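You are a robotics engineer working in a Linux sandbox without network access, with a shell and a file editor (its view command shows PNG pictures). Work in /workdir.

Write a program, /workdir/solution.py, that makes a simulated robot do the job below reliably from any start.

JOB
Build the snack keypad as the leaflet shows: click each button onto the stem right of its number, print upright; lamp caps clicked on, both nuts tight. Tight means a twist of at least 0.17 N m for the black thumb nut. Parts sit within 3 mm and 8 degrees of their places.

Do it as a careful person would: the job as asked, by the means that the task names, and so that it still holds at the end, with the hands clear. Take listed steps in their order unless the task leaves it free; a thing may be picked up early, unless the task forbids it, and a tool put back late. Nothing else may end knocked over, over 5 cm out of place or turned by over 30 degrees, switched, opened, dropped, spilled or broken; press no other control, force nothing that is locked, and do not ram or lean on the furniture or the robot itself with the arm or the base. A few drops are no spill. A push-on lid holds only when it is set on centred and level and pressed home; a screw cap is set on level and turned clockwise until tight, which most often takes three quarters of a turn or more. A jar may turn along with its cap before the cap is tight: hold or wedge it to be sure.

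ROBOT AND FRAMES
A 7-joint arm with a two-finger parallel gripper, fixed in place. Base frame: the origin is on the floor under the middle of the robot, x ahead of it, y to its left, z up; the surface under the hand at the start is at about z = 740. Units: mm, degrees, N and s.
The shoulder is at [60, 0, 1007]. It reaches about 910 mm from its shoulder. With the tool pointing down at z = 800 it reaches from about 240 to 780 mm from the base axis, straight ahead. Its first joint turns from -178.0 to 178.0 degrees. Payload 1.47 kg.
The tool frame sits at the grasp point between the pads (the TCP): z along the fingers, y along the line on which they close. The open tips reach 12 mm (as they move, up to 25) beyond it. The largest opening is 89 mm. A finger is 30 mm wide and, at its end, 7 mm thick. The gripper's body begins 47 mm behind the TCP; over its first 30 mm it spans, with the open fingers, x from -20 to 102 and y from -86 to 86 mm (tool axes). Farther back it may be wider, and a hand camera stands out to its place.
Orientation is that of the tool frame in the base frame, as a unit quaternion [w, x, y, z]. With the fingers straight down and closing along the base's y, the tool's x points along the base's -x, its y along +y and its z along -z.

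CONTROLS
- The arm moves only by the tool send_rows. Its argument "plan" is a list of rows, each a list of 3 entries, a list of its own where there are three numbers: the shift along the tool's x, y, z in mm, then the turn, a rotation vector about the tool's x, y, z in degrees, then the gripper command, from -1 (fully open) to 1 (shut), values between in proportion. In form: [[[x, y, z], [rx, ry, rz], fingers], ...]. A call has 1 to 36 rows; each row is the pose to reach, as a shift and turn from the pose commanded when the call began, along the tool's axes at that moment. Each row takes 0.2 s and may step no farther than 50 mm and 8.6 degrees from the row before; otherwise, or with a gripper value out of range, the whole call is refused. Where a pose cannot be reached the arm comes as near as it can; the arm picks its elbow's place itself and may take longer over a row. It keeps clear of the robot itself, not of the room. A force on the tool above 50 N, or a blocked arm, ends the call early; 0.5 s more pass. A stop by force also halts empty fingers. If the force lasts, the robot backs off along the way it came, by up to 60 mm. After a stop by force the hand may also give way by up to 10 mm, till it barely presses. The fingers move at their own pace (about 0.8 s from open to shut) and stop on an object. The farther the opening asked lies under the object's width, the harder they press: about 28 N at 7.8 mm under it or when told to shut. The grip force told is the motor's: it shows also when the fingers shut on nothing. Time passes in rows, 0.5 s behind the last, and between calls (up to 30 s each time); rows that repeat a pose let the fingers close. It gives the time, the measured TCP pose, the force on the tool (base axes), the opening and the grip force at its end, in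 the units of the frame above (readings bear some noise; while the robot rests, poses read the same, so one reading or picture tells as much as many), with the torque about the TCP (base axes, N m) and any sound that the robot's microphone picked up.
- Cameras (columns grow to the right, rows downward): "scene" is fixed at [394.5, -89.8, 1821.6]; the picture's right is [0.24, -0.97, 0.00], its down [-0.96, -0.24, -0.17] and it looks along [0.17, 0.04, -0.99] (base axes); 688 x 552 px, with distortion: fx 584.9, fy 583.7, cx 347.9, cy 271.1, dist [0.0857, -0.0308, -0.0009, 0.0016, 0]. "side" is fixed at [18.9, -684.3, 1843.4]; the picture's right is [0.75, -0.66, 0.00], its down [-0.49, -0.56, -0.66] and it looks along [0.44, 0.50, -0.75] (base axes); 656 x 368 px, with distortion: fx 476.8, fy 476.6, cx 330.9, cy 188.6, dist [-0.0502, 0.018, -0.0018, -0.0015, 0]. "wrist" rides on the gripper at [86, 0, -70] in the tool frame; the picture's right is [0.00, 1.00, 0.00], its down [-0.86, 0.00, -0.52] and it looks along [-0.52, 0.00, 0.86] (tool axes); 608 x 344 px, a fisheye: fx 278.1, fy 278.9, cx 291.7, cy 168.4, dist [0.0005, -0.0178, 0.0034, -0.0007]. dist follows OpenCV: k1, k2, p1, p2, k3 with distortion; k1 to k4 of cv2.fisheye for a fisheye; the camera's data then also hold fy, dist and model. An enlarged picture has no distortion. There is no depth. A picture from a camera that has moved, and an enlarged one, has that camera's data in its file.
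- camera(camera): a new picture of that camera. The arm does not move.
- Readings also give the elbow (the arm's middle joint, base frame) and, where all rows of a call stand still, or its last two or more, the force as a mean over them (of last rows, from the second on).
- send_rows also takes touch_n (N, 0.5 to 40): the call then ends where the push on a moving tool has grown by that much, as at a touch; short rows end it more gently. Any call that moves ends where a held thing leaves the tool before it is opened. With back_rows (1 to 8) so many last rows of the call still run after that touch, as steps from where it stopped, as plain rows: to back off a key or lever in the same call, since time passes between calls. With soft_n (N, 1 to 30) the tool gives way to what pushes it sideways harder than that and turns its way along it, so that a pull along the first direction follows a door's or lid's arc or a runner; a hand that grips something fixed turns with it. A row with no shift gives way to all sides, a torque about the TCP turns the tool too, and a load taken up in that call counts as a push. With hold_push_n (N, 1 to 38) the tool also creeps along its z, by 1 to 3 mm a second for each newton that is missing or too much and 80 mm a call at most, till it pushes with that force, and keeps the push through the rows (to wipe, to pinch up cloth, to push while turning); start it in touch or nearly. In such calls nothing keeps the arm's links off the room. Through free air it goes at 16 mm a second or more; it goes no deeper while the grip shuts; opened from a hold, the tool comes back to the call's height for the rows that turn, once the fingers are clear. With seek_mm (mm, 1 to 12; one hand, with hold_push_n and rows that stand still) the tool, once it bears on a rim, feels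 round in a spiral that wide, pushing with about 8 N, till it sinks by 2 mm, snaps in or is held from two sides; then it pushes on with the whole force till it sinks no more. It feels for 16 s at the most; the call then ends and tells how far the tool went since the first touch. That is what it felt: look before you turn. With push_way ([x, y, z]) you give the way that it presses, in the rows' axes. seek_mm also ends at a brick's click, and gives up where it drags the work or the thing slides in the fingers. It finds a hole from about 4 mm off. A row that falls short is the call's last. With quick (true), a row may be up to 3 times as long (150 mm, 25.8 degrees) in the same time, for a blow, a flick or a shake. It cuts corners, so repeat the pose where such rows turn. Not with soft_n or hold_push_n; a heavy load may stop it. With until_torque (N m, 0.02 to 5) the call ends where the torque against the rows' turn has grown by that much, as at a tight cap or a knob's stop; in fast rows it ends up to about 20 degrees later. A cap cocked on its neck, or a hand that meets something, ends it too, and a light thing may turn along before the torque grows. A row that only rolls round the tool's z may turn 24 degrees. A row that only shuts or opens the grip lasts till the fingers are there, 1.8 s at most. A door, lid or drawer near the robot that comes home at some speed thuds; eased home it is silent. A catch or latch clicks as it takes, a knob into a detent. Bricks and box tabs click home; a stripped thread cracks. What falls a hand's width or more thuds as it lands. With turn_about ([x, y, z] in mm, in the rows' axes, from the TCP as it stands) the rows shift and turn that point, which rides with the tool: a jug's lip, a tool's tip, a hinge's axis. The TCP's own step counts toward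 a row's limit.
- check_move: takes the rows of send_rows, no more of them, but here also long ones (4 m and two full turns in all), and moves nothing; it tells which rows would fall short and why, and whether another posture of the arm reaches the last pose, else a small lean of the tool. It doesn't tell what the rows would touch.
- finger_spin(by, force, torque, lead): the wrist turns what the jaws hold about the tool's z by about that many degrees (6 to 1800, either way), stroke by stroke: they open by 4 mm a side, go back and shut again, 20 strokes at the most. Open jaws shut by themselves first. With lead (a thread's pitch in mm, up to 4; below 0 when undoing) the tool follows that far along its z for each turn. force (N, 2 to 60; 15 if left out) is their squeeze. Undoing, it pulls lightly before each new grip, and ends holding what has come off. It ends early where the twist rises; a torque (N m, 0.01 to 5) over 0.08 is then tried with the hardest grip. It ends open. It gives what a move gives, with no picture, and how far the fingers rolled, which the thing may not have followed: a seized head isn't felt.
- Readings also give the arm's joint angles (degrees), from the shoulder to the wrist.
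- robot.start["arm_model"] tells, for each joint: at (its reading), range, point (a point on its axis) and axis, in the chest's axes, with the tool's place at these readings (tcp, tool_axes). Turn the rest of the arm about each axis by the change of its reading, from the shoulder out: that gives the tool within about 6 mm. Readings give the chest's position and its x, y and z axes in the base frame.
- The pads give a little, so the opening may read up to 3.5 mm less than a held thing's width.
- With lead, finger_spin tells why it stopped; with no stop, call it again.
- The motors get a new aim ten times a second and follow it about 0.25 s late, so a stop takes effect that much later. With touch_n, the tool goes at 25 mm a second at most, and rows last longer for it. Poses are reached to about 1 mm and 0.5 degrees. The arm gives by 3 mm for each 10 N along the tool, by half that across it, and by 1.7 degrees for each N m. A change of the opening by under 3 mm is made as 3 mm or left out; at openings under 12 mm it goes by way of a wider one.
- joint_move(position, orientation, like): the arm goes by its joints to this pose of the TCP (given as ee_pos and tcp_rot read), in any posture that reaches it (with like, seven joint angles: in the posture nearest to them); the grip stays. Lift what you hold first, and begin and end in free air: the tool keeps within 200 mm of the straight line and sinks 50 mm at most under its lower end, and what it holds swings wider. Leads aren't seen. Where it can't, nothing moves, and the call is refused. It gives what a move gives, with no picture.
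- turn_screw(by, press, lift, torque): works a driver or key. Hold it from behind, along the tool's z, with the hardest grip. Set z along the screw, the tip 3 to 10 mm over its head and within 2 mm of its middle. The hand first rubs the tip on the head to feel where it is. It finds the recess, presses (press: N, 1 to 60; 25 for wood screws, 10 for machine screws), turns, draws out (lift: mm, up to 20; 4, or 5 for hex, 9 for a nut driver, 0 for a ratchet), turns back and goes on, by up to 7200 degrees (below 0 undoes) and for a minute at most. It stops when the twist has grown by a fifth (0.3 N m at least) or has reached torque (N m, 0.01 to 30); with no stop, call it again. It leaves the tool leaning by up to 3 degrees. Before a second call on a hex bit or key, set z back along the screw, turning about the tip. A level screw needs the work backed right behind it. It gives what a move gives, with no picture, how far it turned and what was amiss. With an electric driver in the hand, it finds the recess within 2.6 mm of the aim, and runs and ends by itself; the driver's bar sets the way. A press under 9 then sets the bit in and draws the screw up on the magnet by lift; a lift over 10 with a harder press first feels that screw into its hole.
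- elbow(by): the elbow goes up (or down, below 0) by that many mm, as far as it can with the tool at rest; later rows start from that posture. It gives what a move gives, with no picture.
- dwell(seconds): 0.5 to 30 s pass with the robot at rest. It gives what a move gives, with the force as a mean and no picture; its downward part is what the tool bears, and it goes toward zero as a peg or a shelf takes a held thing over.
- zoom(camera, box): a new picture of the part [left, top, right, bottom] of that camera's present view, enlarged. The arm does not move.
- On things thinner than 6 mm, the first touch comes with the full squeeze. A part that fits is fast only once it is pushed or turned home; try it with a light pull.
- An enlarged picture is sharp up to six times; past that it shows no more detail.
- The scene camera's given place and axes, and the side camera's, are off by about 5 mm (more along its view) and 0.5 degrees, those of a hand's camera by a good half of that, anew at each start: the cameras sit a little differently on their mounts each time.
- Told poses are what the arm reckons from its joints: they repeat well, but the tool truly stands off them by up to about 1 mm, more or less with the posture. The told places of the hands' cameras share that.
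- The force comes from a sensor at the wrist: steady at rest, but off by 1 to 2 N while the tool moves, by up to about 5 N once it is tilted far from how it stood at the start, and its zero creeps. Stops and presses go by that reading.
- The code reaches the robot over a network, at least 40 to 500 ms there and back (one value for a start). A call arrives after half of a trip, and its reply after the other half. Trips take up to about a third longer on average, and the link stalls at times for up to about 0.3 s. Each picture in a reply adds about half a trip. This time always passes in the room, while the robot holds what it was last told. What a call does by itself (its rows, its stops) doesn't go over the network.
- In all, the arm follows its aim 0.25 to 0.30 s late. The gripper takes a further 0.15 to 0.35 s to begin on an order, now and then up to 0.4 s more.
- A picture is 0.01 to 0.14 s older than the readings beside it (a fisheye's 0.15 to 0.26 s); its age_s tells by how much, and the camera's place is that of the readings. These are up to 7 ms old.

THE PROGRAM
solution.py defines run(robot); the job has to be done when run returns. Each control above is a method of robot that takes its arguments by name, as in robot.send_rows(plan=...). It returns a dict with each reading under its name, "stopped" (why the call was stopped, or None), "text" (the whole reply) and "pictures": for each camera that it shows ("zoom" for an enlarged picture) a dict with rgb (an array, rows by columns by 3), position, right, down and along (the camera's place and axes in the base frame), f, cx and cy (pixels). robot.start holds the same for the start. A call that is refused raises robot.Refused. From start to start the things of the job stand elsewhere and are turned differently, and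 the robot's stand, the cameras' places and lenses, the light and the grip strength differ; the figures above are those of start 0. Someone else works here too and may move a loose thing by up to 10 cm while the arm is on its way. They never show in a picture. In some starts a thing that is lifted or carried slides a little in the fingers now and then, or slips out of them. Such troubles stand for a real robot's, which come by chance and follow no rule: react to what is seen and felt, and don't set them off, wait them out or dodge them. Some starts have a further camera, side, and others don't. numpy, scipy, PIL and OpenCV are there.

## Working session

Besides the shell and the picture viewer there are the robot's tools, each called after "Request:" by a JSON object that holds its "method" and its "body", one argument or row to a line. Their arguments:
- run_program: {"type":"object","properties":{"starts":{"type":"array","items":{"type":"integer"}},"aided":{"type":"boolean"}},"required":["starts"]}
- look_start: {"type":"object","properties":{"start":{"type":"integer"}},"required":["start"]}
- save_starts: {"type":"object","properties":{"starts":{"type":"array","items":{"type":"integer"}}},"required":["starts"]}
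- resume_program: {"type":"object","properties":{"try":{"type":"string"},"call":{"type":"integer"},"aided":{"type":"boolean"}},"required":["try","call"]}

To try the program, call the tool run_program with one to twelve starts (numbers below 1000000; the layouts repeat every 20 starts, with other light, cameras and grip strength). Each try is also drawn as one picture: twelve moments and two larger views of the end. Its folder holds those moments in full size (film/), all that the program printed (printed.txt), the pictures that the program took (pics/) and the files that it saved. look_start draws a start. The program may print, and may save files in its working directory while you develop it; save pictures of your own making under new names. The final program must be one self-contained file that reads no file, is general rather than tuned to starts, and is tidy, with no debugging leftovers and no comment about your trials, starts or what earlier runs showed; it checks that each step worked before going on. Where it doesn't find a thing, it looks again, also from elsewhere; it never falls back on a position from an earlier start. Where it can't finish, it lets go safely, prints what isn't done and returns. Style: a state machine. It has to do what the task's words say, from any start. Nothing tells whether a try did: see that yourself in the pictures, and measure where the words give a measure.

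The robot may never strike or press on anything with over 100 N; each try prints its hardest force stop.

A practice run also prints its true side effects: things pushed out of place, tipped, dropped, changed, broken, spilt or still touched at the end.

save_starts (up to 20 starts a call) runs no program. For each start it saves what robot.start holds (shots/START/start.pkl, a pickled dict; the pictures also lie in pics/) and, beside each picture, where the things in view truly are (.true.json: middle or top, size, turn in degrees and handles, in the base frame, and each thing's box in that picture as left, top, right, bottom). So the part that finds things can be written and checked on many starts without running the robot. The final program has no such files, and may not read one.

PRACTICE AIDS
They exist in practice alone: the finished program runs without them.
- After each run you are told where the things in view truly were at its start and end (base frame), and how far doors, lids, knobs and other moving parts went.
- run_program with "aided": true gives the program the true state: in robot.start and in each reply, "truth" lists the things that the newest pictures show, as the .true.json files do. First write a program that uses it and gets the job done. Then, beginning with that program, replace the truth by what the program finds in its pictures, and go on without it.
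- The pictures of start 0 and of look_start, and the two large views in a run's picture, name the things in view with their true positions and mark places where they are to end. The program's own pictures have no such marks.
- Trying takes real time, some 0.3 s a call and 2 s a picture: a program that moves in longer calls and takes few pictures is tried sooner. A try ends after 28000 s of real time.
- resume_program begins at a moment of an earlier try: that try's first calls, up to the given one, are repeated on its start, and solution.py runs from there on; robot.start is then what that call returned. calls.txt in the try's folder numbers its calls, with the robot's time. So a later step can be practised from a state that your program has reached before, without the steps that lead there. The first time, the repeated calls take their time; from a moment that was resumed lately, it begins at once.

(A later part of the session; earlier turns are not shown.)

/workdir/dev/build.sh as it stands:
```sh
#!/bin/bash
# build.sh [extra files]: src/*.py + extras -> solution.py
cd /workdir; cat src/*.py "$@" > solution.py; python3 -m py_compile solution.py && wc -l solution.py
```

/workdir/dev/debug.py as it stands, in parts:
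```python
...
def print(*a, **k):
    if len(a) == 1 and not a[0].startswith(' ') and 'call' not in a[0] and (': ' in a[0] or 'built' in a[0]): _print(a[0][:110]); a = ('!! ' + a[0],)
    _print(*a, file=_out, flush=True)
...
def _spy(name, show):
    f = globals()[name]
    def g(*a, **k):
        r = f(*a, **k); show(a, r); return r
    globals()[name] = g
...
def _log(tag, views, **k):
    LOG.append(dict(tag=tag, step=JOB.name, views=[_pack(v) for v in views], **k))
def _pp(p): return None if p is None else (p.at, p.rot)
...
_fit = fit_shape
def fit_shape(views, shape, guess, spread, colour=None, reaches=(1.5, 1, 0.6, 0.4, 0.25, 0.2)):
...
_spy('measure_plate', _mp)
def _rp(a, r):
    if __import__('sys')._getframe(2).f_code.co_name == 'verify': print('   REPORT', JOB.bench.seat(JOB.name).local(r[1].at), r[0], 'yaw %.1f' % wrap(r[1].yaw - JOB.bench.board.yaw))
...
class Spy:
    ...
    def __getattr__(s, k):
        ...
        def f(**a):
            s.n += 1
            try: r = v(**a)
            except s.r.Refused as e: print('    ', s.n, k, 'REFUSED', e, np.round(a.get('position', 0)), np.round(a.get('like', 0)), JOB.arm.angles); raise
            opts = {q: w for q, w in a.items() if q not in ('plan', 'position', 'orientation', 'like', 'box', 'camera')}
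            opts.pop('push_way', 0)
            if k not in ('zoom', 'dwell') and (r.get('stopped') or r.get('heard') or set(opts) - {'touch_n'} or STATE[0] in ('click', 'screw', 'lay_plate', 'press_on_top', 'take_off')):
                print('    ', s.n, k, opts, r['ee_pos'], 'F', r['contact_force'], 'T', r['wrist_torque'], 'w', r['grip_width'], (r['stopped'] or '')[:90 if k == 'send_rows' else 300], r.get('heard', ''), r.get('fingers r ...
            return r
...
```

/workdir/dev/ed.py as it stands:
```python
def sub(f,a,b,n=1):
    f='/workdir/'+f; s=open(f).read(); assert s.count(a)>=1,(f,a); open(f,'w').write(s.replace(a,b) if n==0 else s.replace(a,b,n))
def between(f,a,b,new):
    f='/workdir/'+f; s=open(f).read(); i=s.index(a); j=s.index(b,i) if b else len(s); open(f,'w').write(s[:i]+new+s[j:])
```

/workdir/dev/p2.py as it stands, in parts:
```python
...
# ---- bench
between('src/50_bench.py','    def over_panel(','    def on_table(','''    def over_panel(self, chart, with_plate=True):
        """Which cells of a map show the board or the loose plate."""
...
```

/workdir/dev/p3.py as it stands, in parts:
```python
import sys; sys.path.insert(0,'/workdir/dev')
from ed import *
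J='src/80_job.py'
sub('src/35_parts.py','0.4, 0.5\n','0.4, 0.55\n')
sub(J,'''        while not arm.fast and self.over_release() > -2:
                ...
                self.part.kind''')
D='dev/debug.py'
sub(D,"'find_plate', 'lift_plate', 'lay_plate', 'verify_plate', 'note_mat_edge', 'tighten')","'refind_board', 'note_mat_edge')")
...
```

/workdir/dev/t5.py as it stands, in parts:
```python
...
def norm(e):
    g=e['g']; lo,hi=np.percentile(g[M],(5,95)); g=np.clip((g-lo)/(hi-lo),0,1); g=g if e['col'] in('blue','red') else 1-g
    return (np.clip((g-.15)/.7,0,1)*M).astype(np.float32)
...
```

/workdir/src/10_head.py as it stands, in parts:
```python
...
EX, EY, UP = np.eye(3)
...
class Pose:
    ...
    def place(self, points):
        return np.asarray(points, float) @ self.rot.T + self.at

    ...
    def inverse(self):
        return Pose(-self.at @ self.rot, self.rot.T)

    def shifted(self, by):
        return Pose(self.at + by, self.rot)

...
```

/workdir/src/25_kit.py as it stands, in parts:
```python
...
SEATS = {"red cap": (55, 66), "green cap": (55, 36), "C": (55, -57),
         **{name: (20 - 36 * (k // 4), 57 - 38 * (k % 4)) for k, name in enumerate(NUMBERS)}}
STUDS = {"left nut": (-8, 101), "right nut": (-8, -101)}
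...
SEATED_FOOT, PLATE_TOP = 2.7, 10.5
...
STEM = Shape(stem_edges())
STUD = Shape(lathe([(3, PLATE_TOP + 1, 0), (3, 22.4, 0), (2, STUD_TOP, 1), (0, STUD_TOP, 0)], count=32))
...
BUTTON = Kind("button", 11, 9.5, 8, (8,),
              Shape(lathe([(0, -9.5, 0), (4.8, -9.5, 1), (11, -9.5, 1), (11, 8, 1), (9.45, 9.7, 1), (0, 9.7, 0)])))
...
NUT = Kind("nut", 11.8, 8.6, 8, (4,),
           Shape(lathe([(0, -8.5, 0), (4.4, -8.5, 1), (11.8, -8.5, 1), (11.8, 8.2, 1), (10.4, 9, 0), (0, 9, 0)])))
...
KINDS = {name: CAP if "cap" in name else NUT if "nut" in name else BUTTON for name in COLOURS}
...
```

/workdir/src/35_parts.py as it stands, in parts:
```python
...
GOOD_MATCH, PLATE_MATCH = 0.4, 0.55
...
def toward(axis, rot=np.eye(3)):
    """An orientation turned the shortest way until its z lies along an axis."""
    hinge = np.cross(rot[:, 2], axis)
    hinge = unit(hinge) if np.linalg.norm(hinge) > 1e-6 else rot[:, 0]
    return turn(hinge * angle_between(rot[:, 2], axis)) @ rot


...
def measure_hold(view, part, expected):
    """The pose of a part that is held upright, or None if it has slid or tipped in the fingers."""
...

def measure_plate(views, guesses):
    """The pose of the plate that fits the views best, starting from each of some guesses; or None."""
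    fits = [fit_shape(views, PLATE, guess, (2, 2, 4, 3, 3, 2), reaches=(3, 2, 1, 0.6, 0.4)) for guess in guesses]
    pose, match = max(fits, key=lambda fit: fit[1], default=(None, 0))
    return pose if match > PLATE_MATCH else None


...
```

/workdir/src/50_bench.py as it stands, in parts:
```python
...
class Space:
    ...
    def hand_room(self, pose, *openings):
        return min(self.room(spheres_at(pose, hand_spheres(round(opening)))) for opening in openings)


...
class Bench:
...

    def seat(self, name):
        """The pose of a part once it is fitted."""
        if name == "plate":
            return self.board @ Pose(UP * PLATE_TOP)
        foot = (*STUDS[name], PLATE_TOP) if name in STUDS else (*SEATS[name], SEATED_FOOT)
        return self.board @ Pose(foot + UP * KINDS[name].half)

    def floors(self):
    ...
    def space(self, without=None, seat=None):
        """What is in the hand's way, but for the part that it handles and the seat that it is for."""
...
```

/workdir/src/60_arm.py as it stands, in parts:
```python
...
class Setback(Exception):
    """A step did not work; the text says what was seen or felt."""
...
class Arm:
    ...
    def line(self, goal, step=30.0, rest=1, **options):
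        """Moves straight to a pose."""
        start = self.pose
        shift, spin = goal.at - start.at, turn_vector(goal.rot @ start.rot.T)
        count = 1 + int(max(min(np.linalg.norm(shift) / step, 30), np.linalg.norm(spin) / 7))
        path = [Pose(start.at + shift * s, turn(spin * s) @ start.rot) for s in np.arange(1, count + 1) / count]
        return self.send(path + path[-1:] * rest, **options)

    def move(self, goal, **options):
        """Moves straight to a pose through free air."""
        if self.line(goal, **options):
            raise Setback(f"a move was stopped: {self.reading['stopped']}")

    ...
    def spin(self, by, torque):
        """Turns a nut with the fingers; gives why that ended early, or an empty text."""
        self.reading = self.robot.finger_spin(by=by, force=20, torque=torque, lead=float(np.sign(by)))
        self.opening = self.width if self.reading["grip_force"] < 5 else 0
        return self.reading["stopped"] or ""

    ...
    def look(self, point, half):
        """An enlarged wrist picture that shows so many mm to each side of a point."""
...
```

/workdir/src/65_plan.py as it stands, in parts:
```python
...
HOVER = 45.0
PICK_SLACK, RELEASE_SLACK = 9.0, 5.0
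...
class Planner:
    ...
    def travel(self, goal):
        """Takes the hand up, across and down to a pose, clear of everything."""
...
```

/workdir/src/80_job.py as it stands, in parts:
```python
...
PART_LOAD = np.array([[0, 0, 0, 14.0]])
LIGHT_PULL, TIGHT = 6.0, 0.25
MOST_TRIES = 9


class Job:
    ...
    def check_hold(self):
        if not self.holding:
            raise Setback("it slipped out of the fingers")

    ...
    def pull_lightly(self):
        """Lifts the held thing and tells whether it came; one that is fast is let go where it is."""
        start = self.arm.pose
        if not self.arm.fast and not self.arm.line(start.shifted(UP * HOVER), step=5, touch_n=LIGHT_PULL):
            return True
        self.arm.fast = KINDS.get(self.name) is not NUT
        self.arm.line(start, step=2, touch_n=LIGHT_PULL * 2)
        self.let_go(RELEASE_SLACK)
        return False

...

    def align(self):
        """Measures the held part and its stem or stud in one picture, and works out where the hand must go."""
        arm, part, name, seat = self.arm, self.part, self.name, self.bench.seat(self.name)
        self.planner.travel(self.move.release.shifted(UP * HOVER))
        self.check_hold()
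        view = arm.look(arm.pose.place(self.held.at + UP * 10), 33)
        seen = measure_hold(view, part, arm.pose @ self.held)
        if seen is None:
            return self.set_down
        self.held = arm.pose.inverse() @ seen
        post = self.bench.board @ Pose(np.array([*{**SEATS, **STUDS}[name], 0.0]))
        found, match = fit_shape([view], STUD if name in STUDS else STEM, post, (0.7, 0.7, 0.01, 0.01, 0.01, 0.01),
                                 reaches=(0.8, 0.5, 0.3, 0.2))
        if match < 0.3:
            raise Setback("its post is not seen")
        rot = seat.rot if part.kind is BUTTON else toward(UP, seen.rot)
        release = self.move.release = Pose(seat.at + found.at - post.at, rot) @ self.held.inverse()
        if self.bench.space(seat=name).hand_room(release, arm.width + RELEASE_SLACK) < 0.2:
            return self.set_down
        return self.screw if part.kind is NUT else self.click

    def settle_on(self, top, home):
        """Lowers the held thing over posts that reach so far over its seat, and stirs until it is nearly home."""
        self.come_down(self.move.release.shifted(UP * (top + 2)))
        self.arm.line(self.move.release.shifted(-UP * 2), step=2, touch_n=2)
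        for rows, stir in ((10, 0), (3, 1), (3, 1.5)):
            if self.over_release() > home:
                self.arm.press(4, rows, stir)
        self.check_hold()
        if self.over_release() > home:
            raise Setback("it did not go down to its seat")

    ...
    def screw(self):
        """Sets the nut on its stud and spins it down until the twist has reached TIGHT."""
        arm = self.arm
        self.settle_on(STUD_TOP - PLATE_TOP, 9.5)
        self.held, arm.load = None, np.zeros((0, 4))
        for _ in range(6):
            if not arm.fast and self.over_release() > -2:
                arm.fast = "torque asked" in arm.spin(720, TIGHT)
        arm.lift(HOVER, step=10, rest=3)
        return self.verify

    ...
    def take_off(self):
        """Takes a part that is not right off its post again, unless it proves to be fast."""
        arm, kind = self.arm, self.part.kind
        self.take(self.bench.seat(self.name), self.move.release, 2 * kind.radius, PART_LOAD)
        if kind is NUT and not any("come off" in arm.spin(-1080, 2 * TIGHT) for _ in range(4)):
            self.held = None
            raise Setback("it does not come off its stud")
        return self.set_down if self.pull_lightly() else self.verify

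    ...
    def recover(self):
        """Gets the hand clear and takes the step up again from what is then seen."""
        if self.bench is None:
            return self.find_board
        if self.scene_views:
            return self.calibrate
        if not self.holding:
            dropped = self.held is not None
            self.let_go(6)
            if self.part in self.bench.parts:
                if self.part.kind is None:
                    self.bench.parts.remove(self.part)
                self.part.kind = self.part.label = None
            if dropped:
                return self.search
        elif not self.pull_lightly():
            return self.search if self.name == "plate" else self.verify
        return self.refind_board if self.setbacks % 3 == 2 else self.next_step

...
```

View /workdir/tmp/m.png

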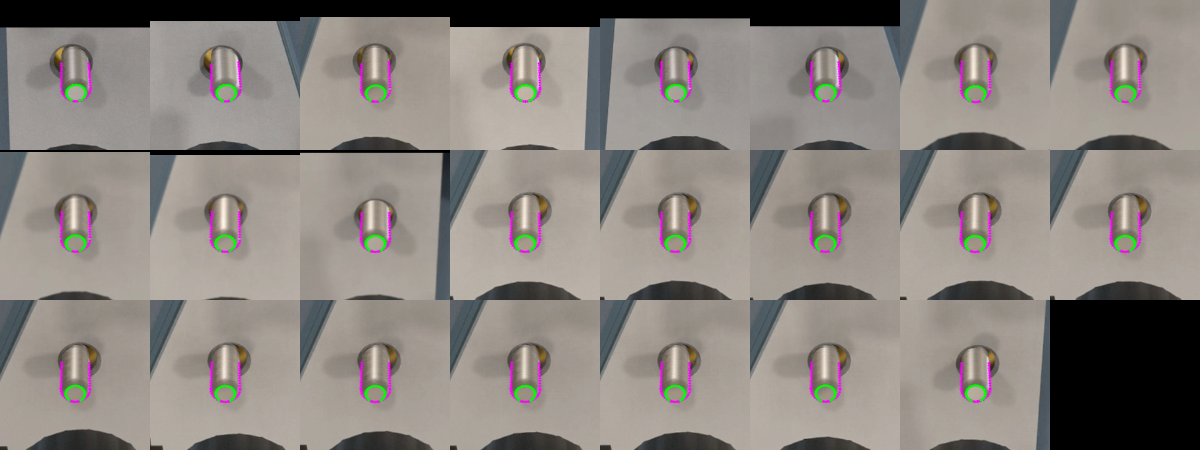

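```bash
cd /workdir && cat > dev/p4.py <<'E'
import sys; sys.path.insert(0,'/workdir/dev')
from ed import *
J='src/80_job.py'
sub('src/35_parts.py','def measure_plate(','''def post_shift(view, shape, post):
    """How far a picture shows a stem or stud off its expected pose; None if it is not made out near there."""
    fits = [fit_shape([view], shape, post.shifted((x, y, 0)), (1, 1, 0.01, 0.01, 0.01, 0.01), reaches=(0.6, 0.3, 0.2))
            for x, y in itertools.product(np.linspace(-3, 3, 5), repeat=2)]
    pose, match = max(fits, key=lambda fit: fit[1])
    return pose.at - post.at if match > GOOD_MATCH else None


def measure_plate(''')
between(J,'    def align(','    def settle_on(','''    def align(self):
        """Measures the held part and its stem or stud in one picture, and works out where the hand must go."""
        arm, bench, part, name = self.arm, self.bench, self.part, self.name
        self.planner.travel(self.move.release.shifted(UP * HOVER))
        self.check_hold()
        view = arm.look(arm.pose.place(self.held.at + UP * 10), 33)
        seen = measure_hold(view, part, arm.pose @ self.held)
        if seen is None:
            return self.set_down
        self.held = arm.pose.inverse() @ seen
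        shift = post_shift(view, STUD if name in STUDS else STEM, bench.post(name))
        if (shift is None or np.linalg.norm(shift) > 2.5) and self.setbacks < REFIND_AT:
            raise Setback("its post is not seen in its place")
        if shift is not None:
            bench.board = bench.board.shifted(shift)
        seat = bench.seat(name)
        rot = seat.rot if part.kind is BUTTON else toward(UP, seen.rot)
        self.move.release = Pose(seat.at, rot) @ self.held.inverse()
        if bench.space(seat=name).hand_room(self.move.release, arm.width + RELEASE_SLACK) < 0.2:
            return self.set_down
        return self.screw if part.kind is NUT else self.click

''')
sub('src/50_bench.py','''    def seat(self, name):''','''    def post(self, name):
        """The pose of the foot of a part's stem or stud."""
        return self.board @ Pose(np.array([*{**SEATS, **STUDS}[name], 0.0]))

    def seat(self, name):''')
sub('src/50_bench.py','''        foot = (*STUDS[name], PLATE_TOP) if name in STUDS else (*SEATS[name], SEATED_FOOT)
        return self.board @ Pose(foot + UP * KINDS[name].half)
''','''        return self.post(name).shifted(UP * ((PLATE_TOP if name in STUDS else SEATED_FOOT) + KINDS[name].half))
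''')
sub(J,'''LIGHT_PULL, TIGHT = 6.0, 0.25
MOST_TRIES = 9
''','''LIGHT_PULL = 6.0
TIGHT, TOP_UP = 0.21, 0.27  # N m: a nut must reach the first; it gets the second if the fingers hold
MOST_TRIES, REFIND_AT = 9, 2
''')
sub(J,'self.setbacks % 3 == 2','self.setbacks % 3 == REFIND_AT')
sub(J,'''                arm.fast = "torque asked" in arm.spin(720, TIGHT)
''','''                arm.fast = "torque asked" in arm.spin(800, TIGHT)
        if arm.fast:
            arm.spin(10, TOP_UP)
''')
sub(J,'arm.spin(-1080, 2 * TIGHT) for _ in range(4)','arm.spin(-900, 2 * TIGHT) for _ in range(5)')
sub(J,'step=5, touch_n=LIGHT_PULL):','step=5, touch_n=LIGHT_PULL, soft_n=3):')
sub(J,'''        self.arm.line(start, step=2, touch_n=LIGHT_PULL * 2)
''','')
sub(J,'''        start = self.arm.pose
        if not self.arm.fast and not self.arm.line(start.shifted(UP * HOVER), step=5''','''        above = self.arm.pose.shifted(UP * HOVER)
        if not self.arm.fast and not self.arm.line(above, step=5''')
D='dev/debug.py'
sub(D,"def _rp(a, r):","""def _ps(a, r):
    print('   post', r, r is not None and 'm %.2f' % _fit([a[0]], a[1], a[2].shifted(r), (0.01,) * 6, reaches=(0.2,))[1])
    _log('align', [a[0]], kind='STUD' if a[1] is STUD else 'STEM', colour=None, pose=_pp(a[2].shifted(0 if r is None else r)), guess=_pp(a[2]))
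_spy('post_shift', _ps)
def _rp(a, r):""")
sub(D,"set(opts) - {'touch_n'}","(set(opts) - {'touch_n'} and opts.get('soft_n') != 3)")
E
python3 dev/p4.py; bash dev/build.sh dev/debug.py; cp -r src keep/src_023
```

```text
1841 solution.py
```

Request:
{"method": "run_program", "body": {
  "starts": [200,202,203,204,206,207,209,210]
}}

```text
start 200: the program ran to its end; ended at 702 s after 509 calls; force stops 0; side effects: none; picture: runs/023_start200/film.png
truly, at the start (base frame, mm): face plate middle [705.0, 265.0, 772.0], turned -90.0 degrees; number button middle [679.0, -244.0, 757.0], turned -115.0 degrees; number button middle [697.0, -396.0, 757.0], turned 30.0 degrees; number button middle [570.0, -245.0, 757.0], turned -93.0 degrees; number button middle [558.0, -354.0, 757.0], turned 104.0 degrees; number button middle [569.0, -301.0, 757.0], turned -99.0 degrees; number button middle [627.0, -195.0, 757.0], turned -75.0 degrees; number button middle [626.0, -296.0, 757.0], turned -99.0 degrees; number button middle [628.0, -350.0, 757.0], turned -108.0 degrees; number button middle [565.0, -166.0, 757.0], turned 176.0 degrees; number button middle [779.0, -280.0, 757.0], turned 161.0 degrees; number button middle [628.0, -249.0, 757.0], turned -75.0 degrees; number button middle [687.0, -171.0, 757.0], turned 170.0 degrees; cancel button middle [584.0, 122.0, 757.0], turned -117.0 degrees; red lamp cap middle [445.0, 62.0, 747.0], turned 100.0 degrees; green lamp cap middle [600.0, 169.0, 755.0], turned -106.0 degrees
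truly, at the end (base frame, mm): face plate middle [705.0, 265.0, 772.0], turned -90.0 degrees; number button middle [679.0, -244.0, 757.0], turned -115.0 degrees; number button middle [697.0, -396.0, 757.0], turned 30.0 degrees; number button middle [570.0, -245.0, 757.0], turned -93.0 degrees; number button middle [558.0, -354.0, 757.0], turned 104.0 degrees; number button middle [569.0, -301.0, 757.0], turned -99.0 degrees; number button middle [627.0, -195.0, 757.0], turned -75.0 degrees; number button middle [626.0, -296.0, 757.0], turned -99.0 degrees; number button middle [628.0, -350.0, 757.0], turned -108.0 degrees; number button middle [565.0, -166.0, 757.0], turned 176.0 degrees; number button middle [779.0, -280.0, 757.0], turned 161.0 degrees; number button middle [628.0, -249.0, 757.0], turned -75.0 degrees; number button middle [687.0, -171.0, 757.0], turned 170.0 degrees; cancel button middle [584.0, 122.0, 757.0], turned -117.0 degrees; red lamp cap middle [715.0, 46.0, 784.0], turned -109.0 degrees; green lamp cap middle [576.0, 201.0, 758.0], turned -164.0 degrees
green cap: it could not be brought to its seat
END ['green cap'] calls 509 cpu 58 t 702.0

start 202: the program ran to its end; ended at 1558 s after 763 calls; force stops 0; side effects: none; picture: runs/023_start202/film.png
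truly, at the start (base frame, mm): face plate middle [655.0, 265.0, 772.0], turned -90.0 degrees; number button middle [629.0, -244.0, 757.0], turned -115.0 degrees; number button middle [700.0, -349.0, 757.0], turned -110.0 degrees; number button middle [520.0, -245.0, 757.0], turned -93.0 degrees; number button middle [522.0, -354.0, 757.0], turned -105.0 degrees; number button middle [496.0, -291.0, 757.0], turned 79.0 degrees; number button middle [577.0, -195.0, 757.0], turned -75.0 degrees; number button middle [576.0, -296.0, 757.0], turned -99.0 degrees; number button middle [573.0, -333.0, 757.0], turned 89.0 degrees; number button middle [483.0, -179.0, 757.0], turned 139.0 degrees; number button middle [630.0, -301.0, 757.0], turned -93.0 degrees; number button middle [578.0, -249.0, 757.0], turned -75.0 degrees; number button middle [633.0, -192.0, 757.0], turned -103.0 degrees; cancel button middle [367.0, 169.0, 749.0], turned -80.0 degrees; red lamp cap middle [365.0, 58.0, 747.0], turned 169.0 degrees; green lamp cap middle [444.0, 86.0, 747.0], turned -89.0 degrees
truly, at the end (base frame, mm): face plate middle [610.0, -19.0, 789.0], turned -90.0 degrees; number button middle [630.0, 37.0, 784.0], turned -91.0 degrees; number button middle [630.0, -1.0, 784.0], turned -91.0 degrees; number button middle [630.0, -39.0, 784.0], turned -88.0 degrees; number button middle [630.0, -77.0, 784.0], turned -91.0 degrees; number button middle [594.0, 37.0, 784.0], turned -91.0 degrees; number button middle [594.0, -1.0, 784.0], turned -89.0 degrees; number button middle [594.0, -39.0, 784.0], turned -91.0 degrees; number button middle [594.0, -77.0, 784.0], turned -90.0 degrees; number button middle [558.0, 37.0, 784.0], turned -91.0 degrees; number button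 middle [558.0, -1.0, 784.0], turned -90.0 degrees; number button middle [558.0, -39.0, 784.0], turned -90.0 degrees; number button middle [558.0, -77.0, 784.0], turned -90.0 degrees; cancel button middle [665.0, -77.0, 784.0], turned -91.0 degrees; red lamp cap middle [665.0, 46.0, 784.0], turned -64.0 degrees; green lamp cap middle [665.0, 16.0, 784.0], turned -20.0 degrees
The keypad is built.
END [] calls 763 cpu 64 t 1558.3

start 203: the program ran to its end; ended at 1548 s after 799 calls; force stops 0; side effects: none; picture: runs/023_start203/film.png
truly, at the start (base frame, mm): face plate middle [655.0, 115.0, 772.0], turned -90.0 degrees; number button middle [629.0, -394.0, 757.0], turned -115.0 degrees; number button middle [685.0, -501.0, 757.0], turned 92.0 degrees; number button middle [453.0, -405.0, 751.0], turned 88.0 degrees; number button middle [453.0, -490.0, 749.0], turned 7.0 degrees; number button middle [519.0, -451.0, 757.0], turned -99.0 degrees; number button middle [577.0, -345.0, 757.0], turned -75.0 degrees; number button middle [576.0, -446.0, 757.0], turned -99.0 degrees; number button middle [578.0, -500.0, 757.0], turned -108.0 degrees; number button middle [503.0, -315.0, 757.0], turned -145.0 degrees; number button middle [630.0, -451.0, 757.0], turned -93.0 degrees; number button middle [578.0, -399.0, 757.0], turned -75.0 degrees; number button middle [630.0, -325.0, 757.0], turned -28.0 degrees; cancel button middle [485.0, 36.0, 757.0], turned 10.0 degrees; red lamp cap middle [532.0, -22.0, 755.0], turned 121.0 degrees; green lamp cap middle [535.0, 35.0, 755.0], turned 74.0 degrees
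truly, at the end (base frame, mm): face plate middle [610.0, -170.0, 789.0], turned -90.0 degrees; number button middle [630.0, -113.0, 784.0], turned -90.0 degrees; number button middle [630.0, -151.0, 784.0], turned -90.0 degrees; number button middle [630.0, -189.0, 784.0], turned -89.0 degrees; number button middle [630.0, -227.0, 784.0], turned -91.0 degrees; number button middle [594.0, -113.0, 784.0], turned -91.0 degrees; number button middle [594.0, -151.0, 784.0], turned -91.0 degrees; number button middle [594.0, -189.0, 784.0], turned -90.0 degrees; number button middle [594.0, -227.0, 784.0], turned -90.0 degrees; number button middle [558.0, -113.0, 784.0], turned -90.0 degrees; number button middle [558.0, -151.0, 784.0], turned -90.0 degrees; number button middle [558.0, -189.0, 784.0], turned -90.0 degrees; number button middle [558.0, -227.0, 784.0], turned -89.0 degrees; cancel button middle [665.0, -227.0, 784.0], turned -90.0 degrees; red lamp cap middle [665.0, -104.0, 784.0], turned 67.0 degrees; green lamp cap middle [665.0, -134.0, 784.0], turned 106.0 degrees
The keypad is built.
END [] calls 799 cpu 73 t 1548.0

start 204: the program ran to its end; ended at 1488 s after 694 calls; force stops 0; side effects: none; picture: runs/023_start204/film.png
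truly, at the start (base frame, mm): face plate middle [655.0, 215.0, 772.0], turned -90.0 degrees; number button middle [629.0, -294.0, 757.0], turned -115.0 degrees; number button middle [660.0, -422.0, 757.0], turned 92.0 degrees; number button middle [520.0, -295.0, 757.0], turned -93.0 degrees; number button middle [522.0, -404.0, 757.0], turned -105.0 degrees; number button middle [519.0, -351.0, 757.0], turned -99.0 degrees; number button middle [577.0, -245.0, 757.0], turned -75.0 degrees; number button middle [576.0, -346.0, 757.0], turned -99.0 degrees; number button middle [578.0, -400.0, 757.0], turned -108.0 degrees; number button middle [440.0, -177.0, 749.0], turned -170.0 degrees; number button middle [630.0, -351.0, 757.0], turned -93.0 degrees; number button middle [578.0, -299.0, 757.0], turned -75.0 degrees; number button middle [633.0, -242.0, 757.0], turned -103.0 degrees; cancel button middle [454.0, 93.0, 751.0], turned -92.0 degrees; red lamp cap middle [553.0, 173.0, 755.0], turned 143.0 degrees; green lamp cap middle [557.0, 205.0, 755.0], turned -5.0 degrees
truly, at the end (base frame, mm): face plate middle [609.0, -70.0, 789.0], turned -90.0 degrees; number button middle [629.0, -13.0, 784.0], turned -91.0 degrees; number button middle [629.0, -51.0, 784.0], turned -90.0 degrees; number button middle [629.0, -89.0, 784.0], turned -90.0 degrees; number button middle [629.0, -127.0, 784.0], turned -90.0 degrees; number button middle [593.0, -13.0, 784.0], turned -90.0 degrees; number button middle [593.0, -51.0, 784.0], turned -92.0 degrees; number button middle [593.0, -89.0, 784.0], turned -90.0 degrees; number button middle [593.0, -127.0, 784.0], turned -89.0 degrees; number button middle [557.0, -13.0, 784.0], turned -90.0 degrees; number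 button middle [557.0, -51.0, 784.0], turned -90.0 degrees; number button middle [557.0, -89.0, 784.0], turned -91.0 degrees; number button middle [557.0, -127.0, 784.0], turned -89.0 degrees; cancel button middle [664.0, -127.0, 784.0], turned -89.0 degrees; red lamp cap middle [664.0, -4.0, 784.0], turned 125.0 degrees; green lamp cap middle [664.0, -34.0, 784.0], turned 30.0 degrees
The keypad is built.
END [] calls 694 cpu 57 t 1488.1

start 206: the program ran to its end; ended at 1400 s after 714 calls; force stops 0; side effects: none; picture: runs/023_start206/film.png
truly, at the start (base frame, mm): face plate middle [705.0, 315.0, 772.0], turned -90.0 degrees; number button middle [679.0, -194.0, 757.0], turned -115.0 degrees; number button middle [735.0, -362.0, 757.0], turned 17.0 degrees; number button middle [570.0, -195.0, 757.0], turned -93.0 degrees; number button middle [560.0, -359.0, 757.0], turned -4.0 degrees; number button middle [569.0, -251.0, 757.0], turned -99.0 degrees; number button middle [634.0, -119.0, 757.0], turned -59.0 degrees; number button middle [626.0, -246.0, 757.0], turned -99.0 degrees; number button middle [658.0, -333.0, 757.0], turned 85.0 degrees; number button middle [574.0, -132.0, 757.0], turned 34.0 degrees; number button middle [751.0, -233.0, 757.0], turned -31.0 degrees; number button middle [628.0, -199.0, 757.0], turned -75.0 degrees; number button middle [683.0, -142.0, 757.0], turned -103.0 degrees; cancel button middle [488.0, 244.0, 749.0], turned 162.0 degrees; red lamp cap middle [423.0, 97.0, 747.0], turned -114.0 degrees; green lamp cap middle [504.0, 311.0, 747.0], turned 121.0 degrees
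truly, at the end (base frame, mm): face plate middle [660.0, 30.0, 789.0], turned -90.0 degrees; number button middle [680.0, 87.0, 784.0], turned -91.0 degrees; number button middle [680.0, 49.0, 784.0], turned -90.0 degrees; number button middle [680.0, 11.0, 784.0], turned -88.0 degrees; number button middle [680.0, -27.0, 784.0], turned -91.0 degrees; number button middle [644.0, 87.0, 784.0], turned -90.0 degrees; number button middle [644.0, 49.0, 784.0], turned -90.0 degrees; number button middle [644.0, 11.0, 784.0], turned -90.0 degrees; number button middle [644.0, -27.0, 784.0], turned -90.0 degrees; number button middle [608.0, 87.0, 784.0], turned -90.0 degrees; number button middle [608.0, 49.0, 784.0], turned -90.0 degrees; number button middle [608.0, 11.0, 784.0], turned -89.0 degrees; number button middle [608.0, -27.0, 784.0], turned -90.0 degrees; cancel button middle [715.0, -27.0, 784.0], turned -89.0 degrees; red lamp cap middle [715.0, 96.0, 784.0], turned -106.0 degrees; green lamp cap middle [715.0, 66.0, 784.0], turned 138.0 degrees
C: the fingers closed to 0.0 mm instead of 22 mm
The keypad is built.
END [] calls 714 cpu 60 t 1399.7

start 207: the program ran to its end; ended at 285 s after 184 calls; force stops 0; side effects: none; picture: runs/023_start207/film.png
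truly, at the start (base frame, mm): face plate middle [655.0, 215.0, 772.0], turned -90.0 degrees; number button middle [648.0, -302.0, 757.0], turned 131.0 degrees; number button middle [632.0, -473.0, 757.0], turned 48.0 degrees; number button middle [454.0, -292.0, 751.0], turned 72.0 degrees; number button middle [358.0, -363.0, 749.0], turned -119.0 degrees; number button middle [519.0, -351.0, 757.0], turned -99.0 degrees; number button middle [577.0, -245.0, 757.0], turned -75.0 degrees; number button middle [576.0, -346.0, 757.0], turned -99.0 degrees; number button middle [611.0, -423.0, 757.0], turned -64.0 degrees; number button middle [449.0, -206.0, 751.0], turned -91.0 degrees; number button middle [630.0, -351.0, 757.0], turned -93.0 degrees; number button middle [578.0, -299.0, 757.0], turned -75.0 degrees; number button middle [684.0, -216.0, 757.0], turned -18.0 degrees; cancel button middle [490.0, 106.0, 757.0], turned -68.0 degrees; red lamp cap middle [488.0, 49.0, 755.0], turned 9.0 degrees; green lamp cap middle [441.0, 209.0, 747.0], turned 166.0 degrees
truly, at the end (base frame, mm): face plate middle [655.0, 215.0, 772.0], turned -90.0 degrees; number button middle [648.0, -302.0, 757.0], turned 131.0 degrees; number button middle [632.0, -473.0, 757.0], turned 48.0 degrees; number button middle [454.0, -292.0, 751.0], turned 72.0 degrees; number button middle [358.0, -363.0, 749.0], turned -119.0 degrees; number button middle [519.0, -351.0, 757.0], turned -99.0 degrees; number button middle [577.0, -245.0, 757.0], turned -75.0 degrees; number button middle [576.0, -346.0, 757.0], turned -99.0 degrees; number button middle [611.0, -423.0, 757.0], turned -64.0 degrees; number button middle [449.0, -206.0, 751.0], turned -91.0 degrees; number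 button middle [630.0, -351.0, 757.0], turned -93.0 degrees; number button middle [578.0, -299.0, 757.0], turned -75.0 degrees; number button middle [684.0, -216.0, 757.0], turned -18.0 degrees; cancel button middle [490.0, 106.0, 757.0], turned -68.0 degrees; red lamp cap middle [665.0, -4.0, 784.0], turned -81.0 degrees; green lamp cap middle [499.0, -41.0, 756.0], turned -59.0 degrees
green cap: the fingers closed to 0.0 mm instead of 15.0 mm
green cap: there is no clear way for the hand
green cap: there is no clear way for the hand
green cap: there is no clear way for the hand
green cap: there is no clear way for the hand
green cap: there is no clear way for the hand
green cap: there is no clear way for the hand
green cap: there is no clear way for the hand
green cap: there is no clear way for the hand
green cap: there is no clear way for the hand
END ['green cap'] calls 184 cpu 20 t 284.8

start 209: the program ran to its end; ended at 1338 s after 683 calls; force stops 0; side effects: none; picture: runs/023_start209/film.png
truly, at the start (base frame, mm): face plate middle [655.0, 215.0, 772.0], turned -90.0 degrees; number button middle [629.0, -294.0, 757.0], turned -115.0 degrees; number button middle [662.0, -402.0, 757.0], turned -44.0 degrees; number button middle [402.0, -176.0, 749.0], turned -104.0 degrees; number button middle [398.0, -381.0, 749.0], turned -134.0 degrees; number button middle [516.0, -327.0, 757.0], turned -7.0 degrees; number button middle [577.0, -245.0, 757.0], turned -75.0 degrees; number button middle [576.0, -346.0, 757.0], turned -99.0 degrees; number button middle [578.0, -400.0, 757.0], turned -108.0 degrees; number button middle [443.0, -180.0, 749.0], turned -84.0 degrees; number button middle [630.0, -351.0, 757.0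], turned -93.0 degrees; number button middle [578.0, -299.0, 757.0], turned -75.0 degrees; number button middle [680.0, -233.0, 757.0], turned -24.0 degrees; cancel button middle [525.0, 100.0, 757.0], turned -99.0 degrees; red lamp cap middle [367.0, 144.0, 747.0], turned -159.0 degrees; green lamp cap middle [414.0, 229.0, 747.0], turned -143.0 degrees
truly, at the end (base frame, mm): face plate middle [610.0, -70.0, 789.0], turned -90.0 degrees; number button middle [630.0, -13.0, 784.0], turned -91.0 degrees; number button middle [630.0, -51.0, 784.0], turned -89.0 degrees; number button middle [630.0, -89.0, 784.0], turned -91.0 degrees; number button middle [630.0, -127.0, 784.0], turned -90.0 degrees; number button middle [594.0, -13.0, 784.0], turned -90.0 degrees; number button middle [594.0, -51.0, 784.0], turned -91.0 degrees; number button middle [594.0, -89.0, 784.0], turned -91.0 degrees; number button middle [594.0, -127.0, 784.0], turned -89.0 degrees; number button middle [558.0, -13.0, 784.0], turned -90.0 degrees; number button middle [558.0, -51.0, 784.0], turned -90.0 degrees; number button middle [558.0, -89.0, 784.0], turned -90.0 degrees; number button middle [558.0, -127.0, 784.0], turned -89.0 degrees; cancel button middle [665.0, -127.0, 784.0], turned -91.0 degrees; red lamp cap middle [665.0, -4.0, 784.0], turned -85.0 degrees; green lamp cap middle [665.0, -34.0, 784.0], turned 178.0 degrees
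The keypad is built.
END [] calls 683 cpu 56 t 1338.2

start 210: the program ran to its end; ended at 1447 s after 645 calls; force stops 0; side effects: none; picture: runs/023_start210/film.png
truly, at the start (base frame, mm): face plate middle [655.0, 215.0, 772.0], turned -90.0 degrees; number button middle [630.0, -305.0, 757.0], turned -28.0 degrees; number button middle [610.0, -464.0, 757.0], turned -130.0 degrees; number button middle [392.0, -278.0, 749.0], turned 9.0 degrees; number button middle [423.0, -362.0, 749.0], turned -27.0 degrees; number button middle [519.0, -351.0, 757.0], turned -99.0 degrees; number button middle [577.0, -245.0, 757.0], turned -75.0 degrees; number button middle [576.0, -346.0, 757.0], turned -99.0 degrees; number button middle [578.0, -400.0, 757.0], turned -108.0 degrees; number button middle [421.0, -158.0, 749.0], turned 70.0 degrees; number button middle [630.0, -351.0, 757.0], turned -93.0 degrees; number button middle [578.0, -299.0, 757.0], turned -75.0 degrees; number button middle [633.0, -242.0, 757.0], turned -103.0 degrees; cancel button middle [525.0, 100.0, 757.0], turned -99.0 degrees; red lamp cap middle [494.0, 208.0, 755.0], turned -106.0 degrees; green lamp cap middle [482.0, 71.0, 755.0], turned -15.0 degrees
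truly, at the end (base frame, mm): face plate middle [609.0, -70.0, 789.0], turned -90.0 degrees; number button middle [630.0, -13.0, 784.0], turned -90.0 degrees; number button middle [630.0, -51.0, 784.0], turned -89.0 degrees; number button middle [630.0, -89.0, 784.0], turned -91.0 degrees; number button middle [630.0, -127.0, 784.0], turned -91.0 degrees; number button middle [594.0, -13.0, 784.0], turned -90.0 degrees; number button middle [594.0, -51.0, 784.0], turned -90.0 degrees; number button middle [594.0, -89.0, 784.0], turned -91.0 degrees; number button middle [594.0, -127.0, 784.0], turned -89.0 degrees; number button middle [558.0, -13.0, 784.0], turned -90.0 degrees; number button middle [558.0, -51.0, 784.0], turned -90.0 degrees; number button middle [558.0, -89.0, 784.0], turned -90.0 degrees; number button middle [558.0, -127.0, 784.0], turned -90.0 degrees; cancel button middle [665.0, -127.0, 784.0], turned -90.0 degrees; red lamp cap middle [665.0, -4.0, 784.0], turned 104.0 degrees; green lamp cap middle [665.0, -34.0, 784.0], turned -129.0 degrees
The keypad is built.
END [] calls 645 cpu 54 t 1447.3
```

```bash
cd /workdir && ls && wc -l src/*.py && ls runs | tail -20
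```

```text
__pycache__
dev
keep
pics
runs
shots
solution.py
src
start0
tmp
   85 src/10_head.py
   59 src/20_shapes.py
   81 src/25_kit.py
   37 src/26_prints.py
  147 src/30_view.py
  219 src/35_parts.py
   23 src/40_calib.py
  198 src/50_bench.py
  199 src/60_arm.py
  194 src/65_plan.py
  502 src/80_job.py
 1744 total
019_start121
019_start125
019_start128
019_start132
020_start141
020_start145
020_start148
020_start152
021_start141
021_start152
022_start141
022_start148
023_start200
023_start202
023_start203
023_start204
023_start206
023_start207
023_start209
023_start210
```

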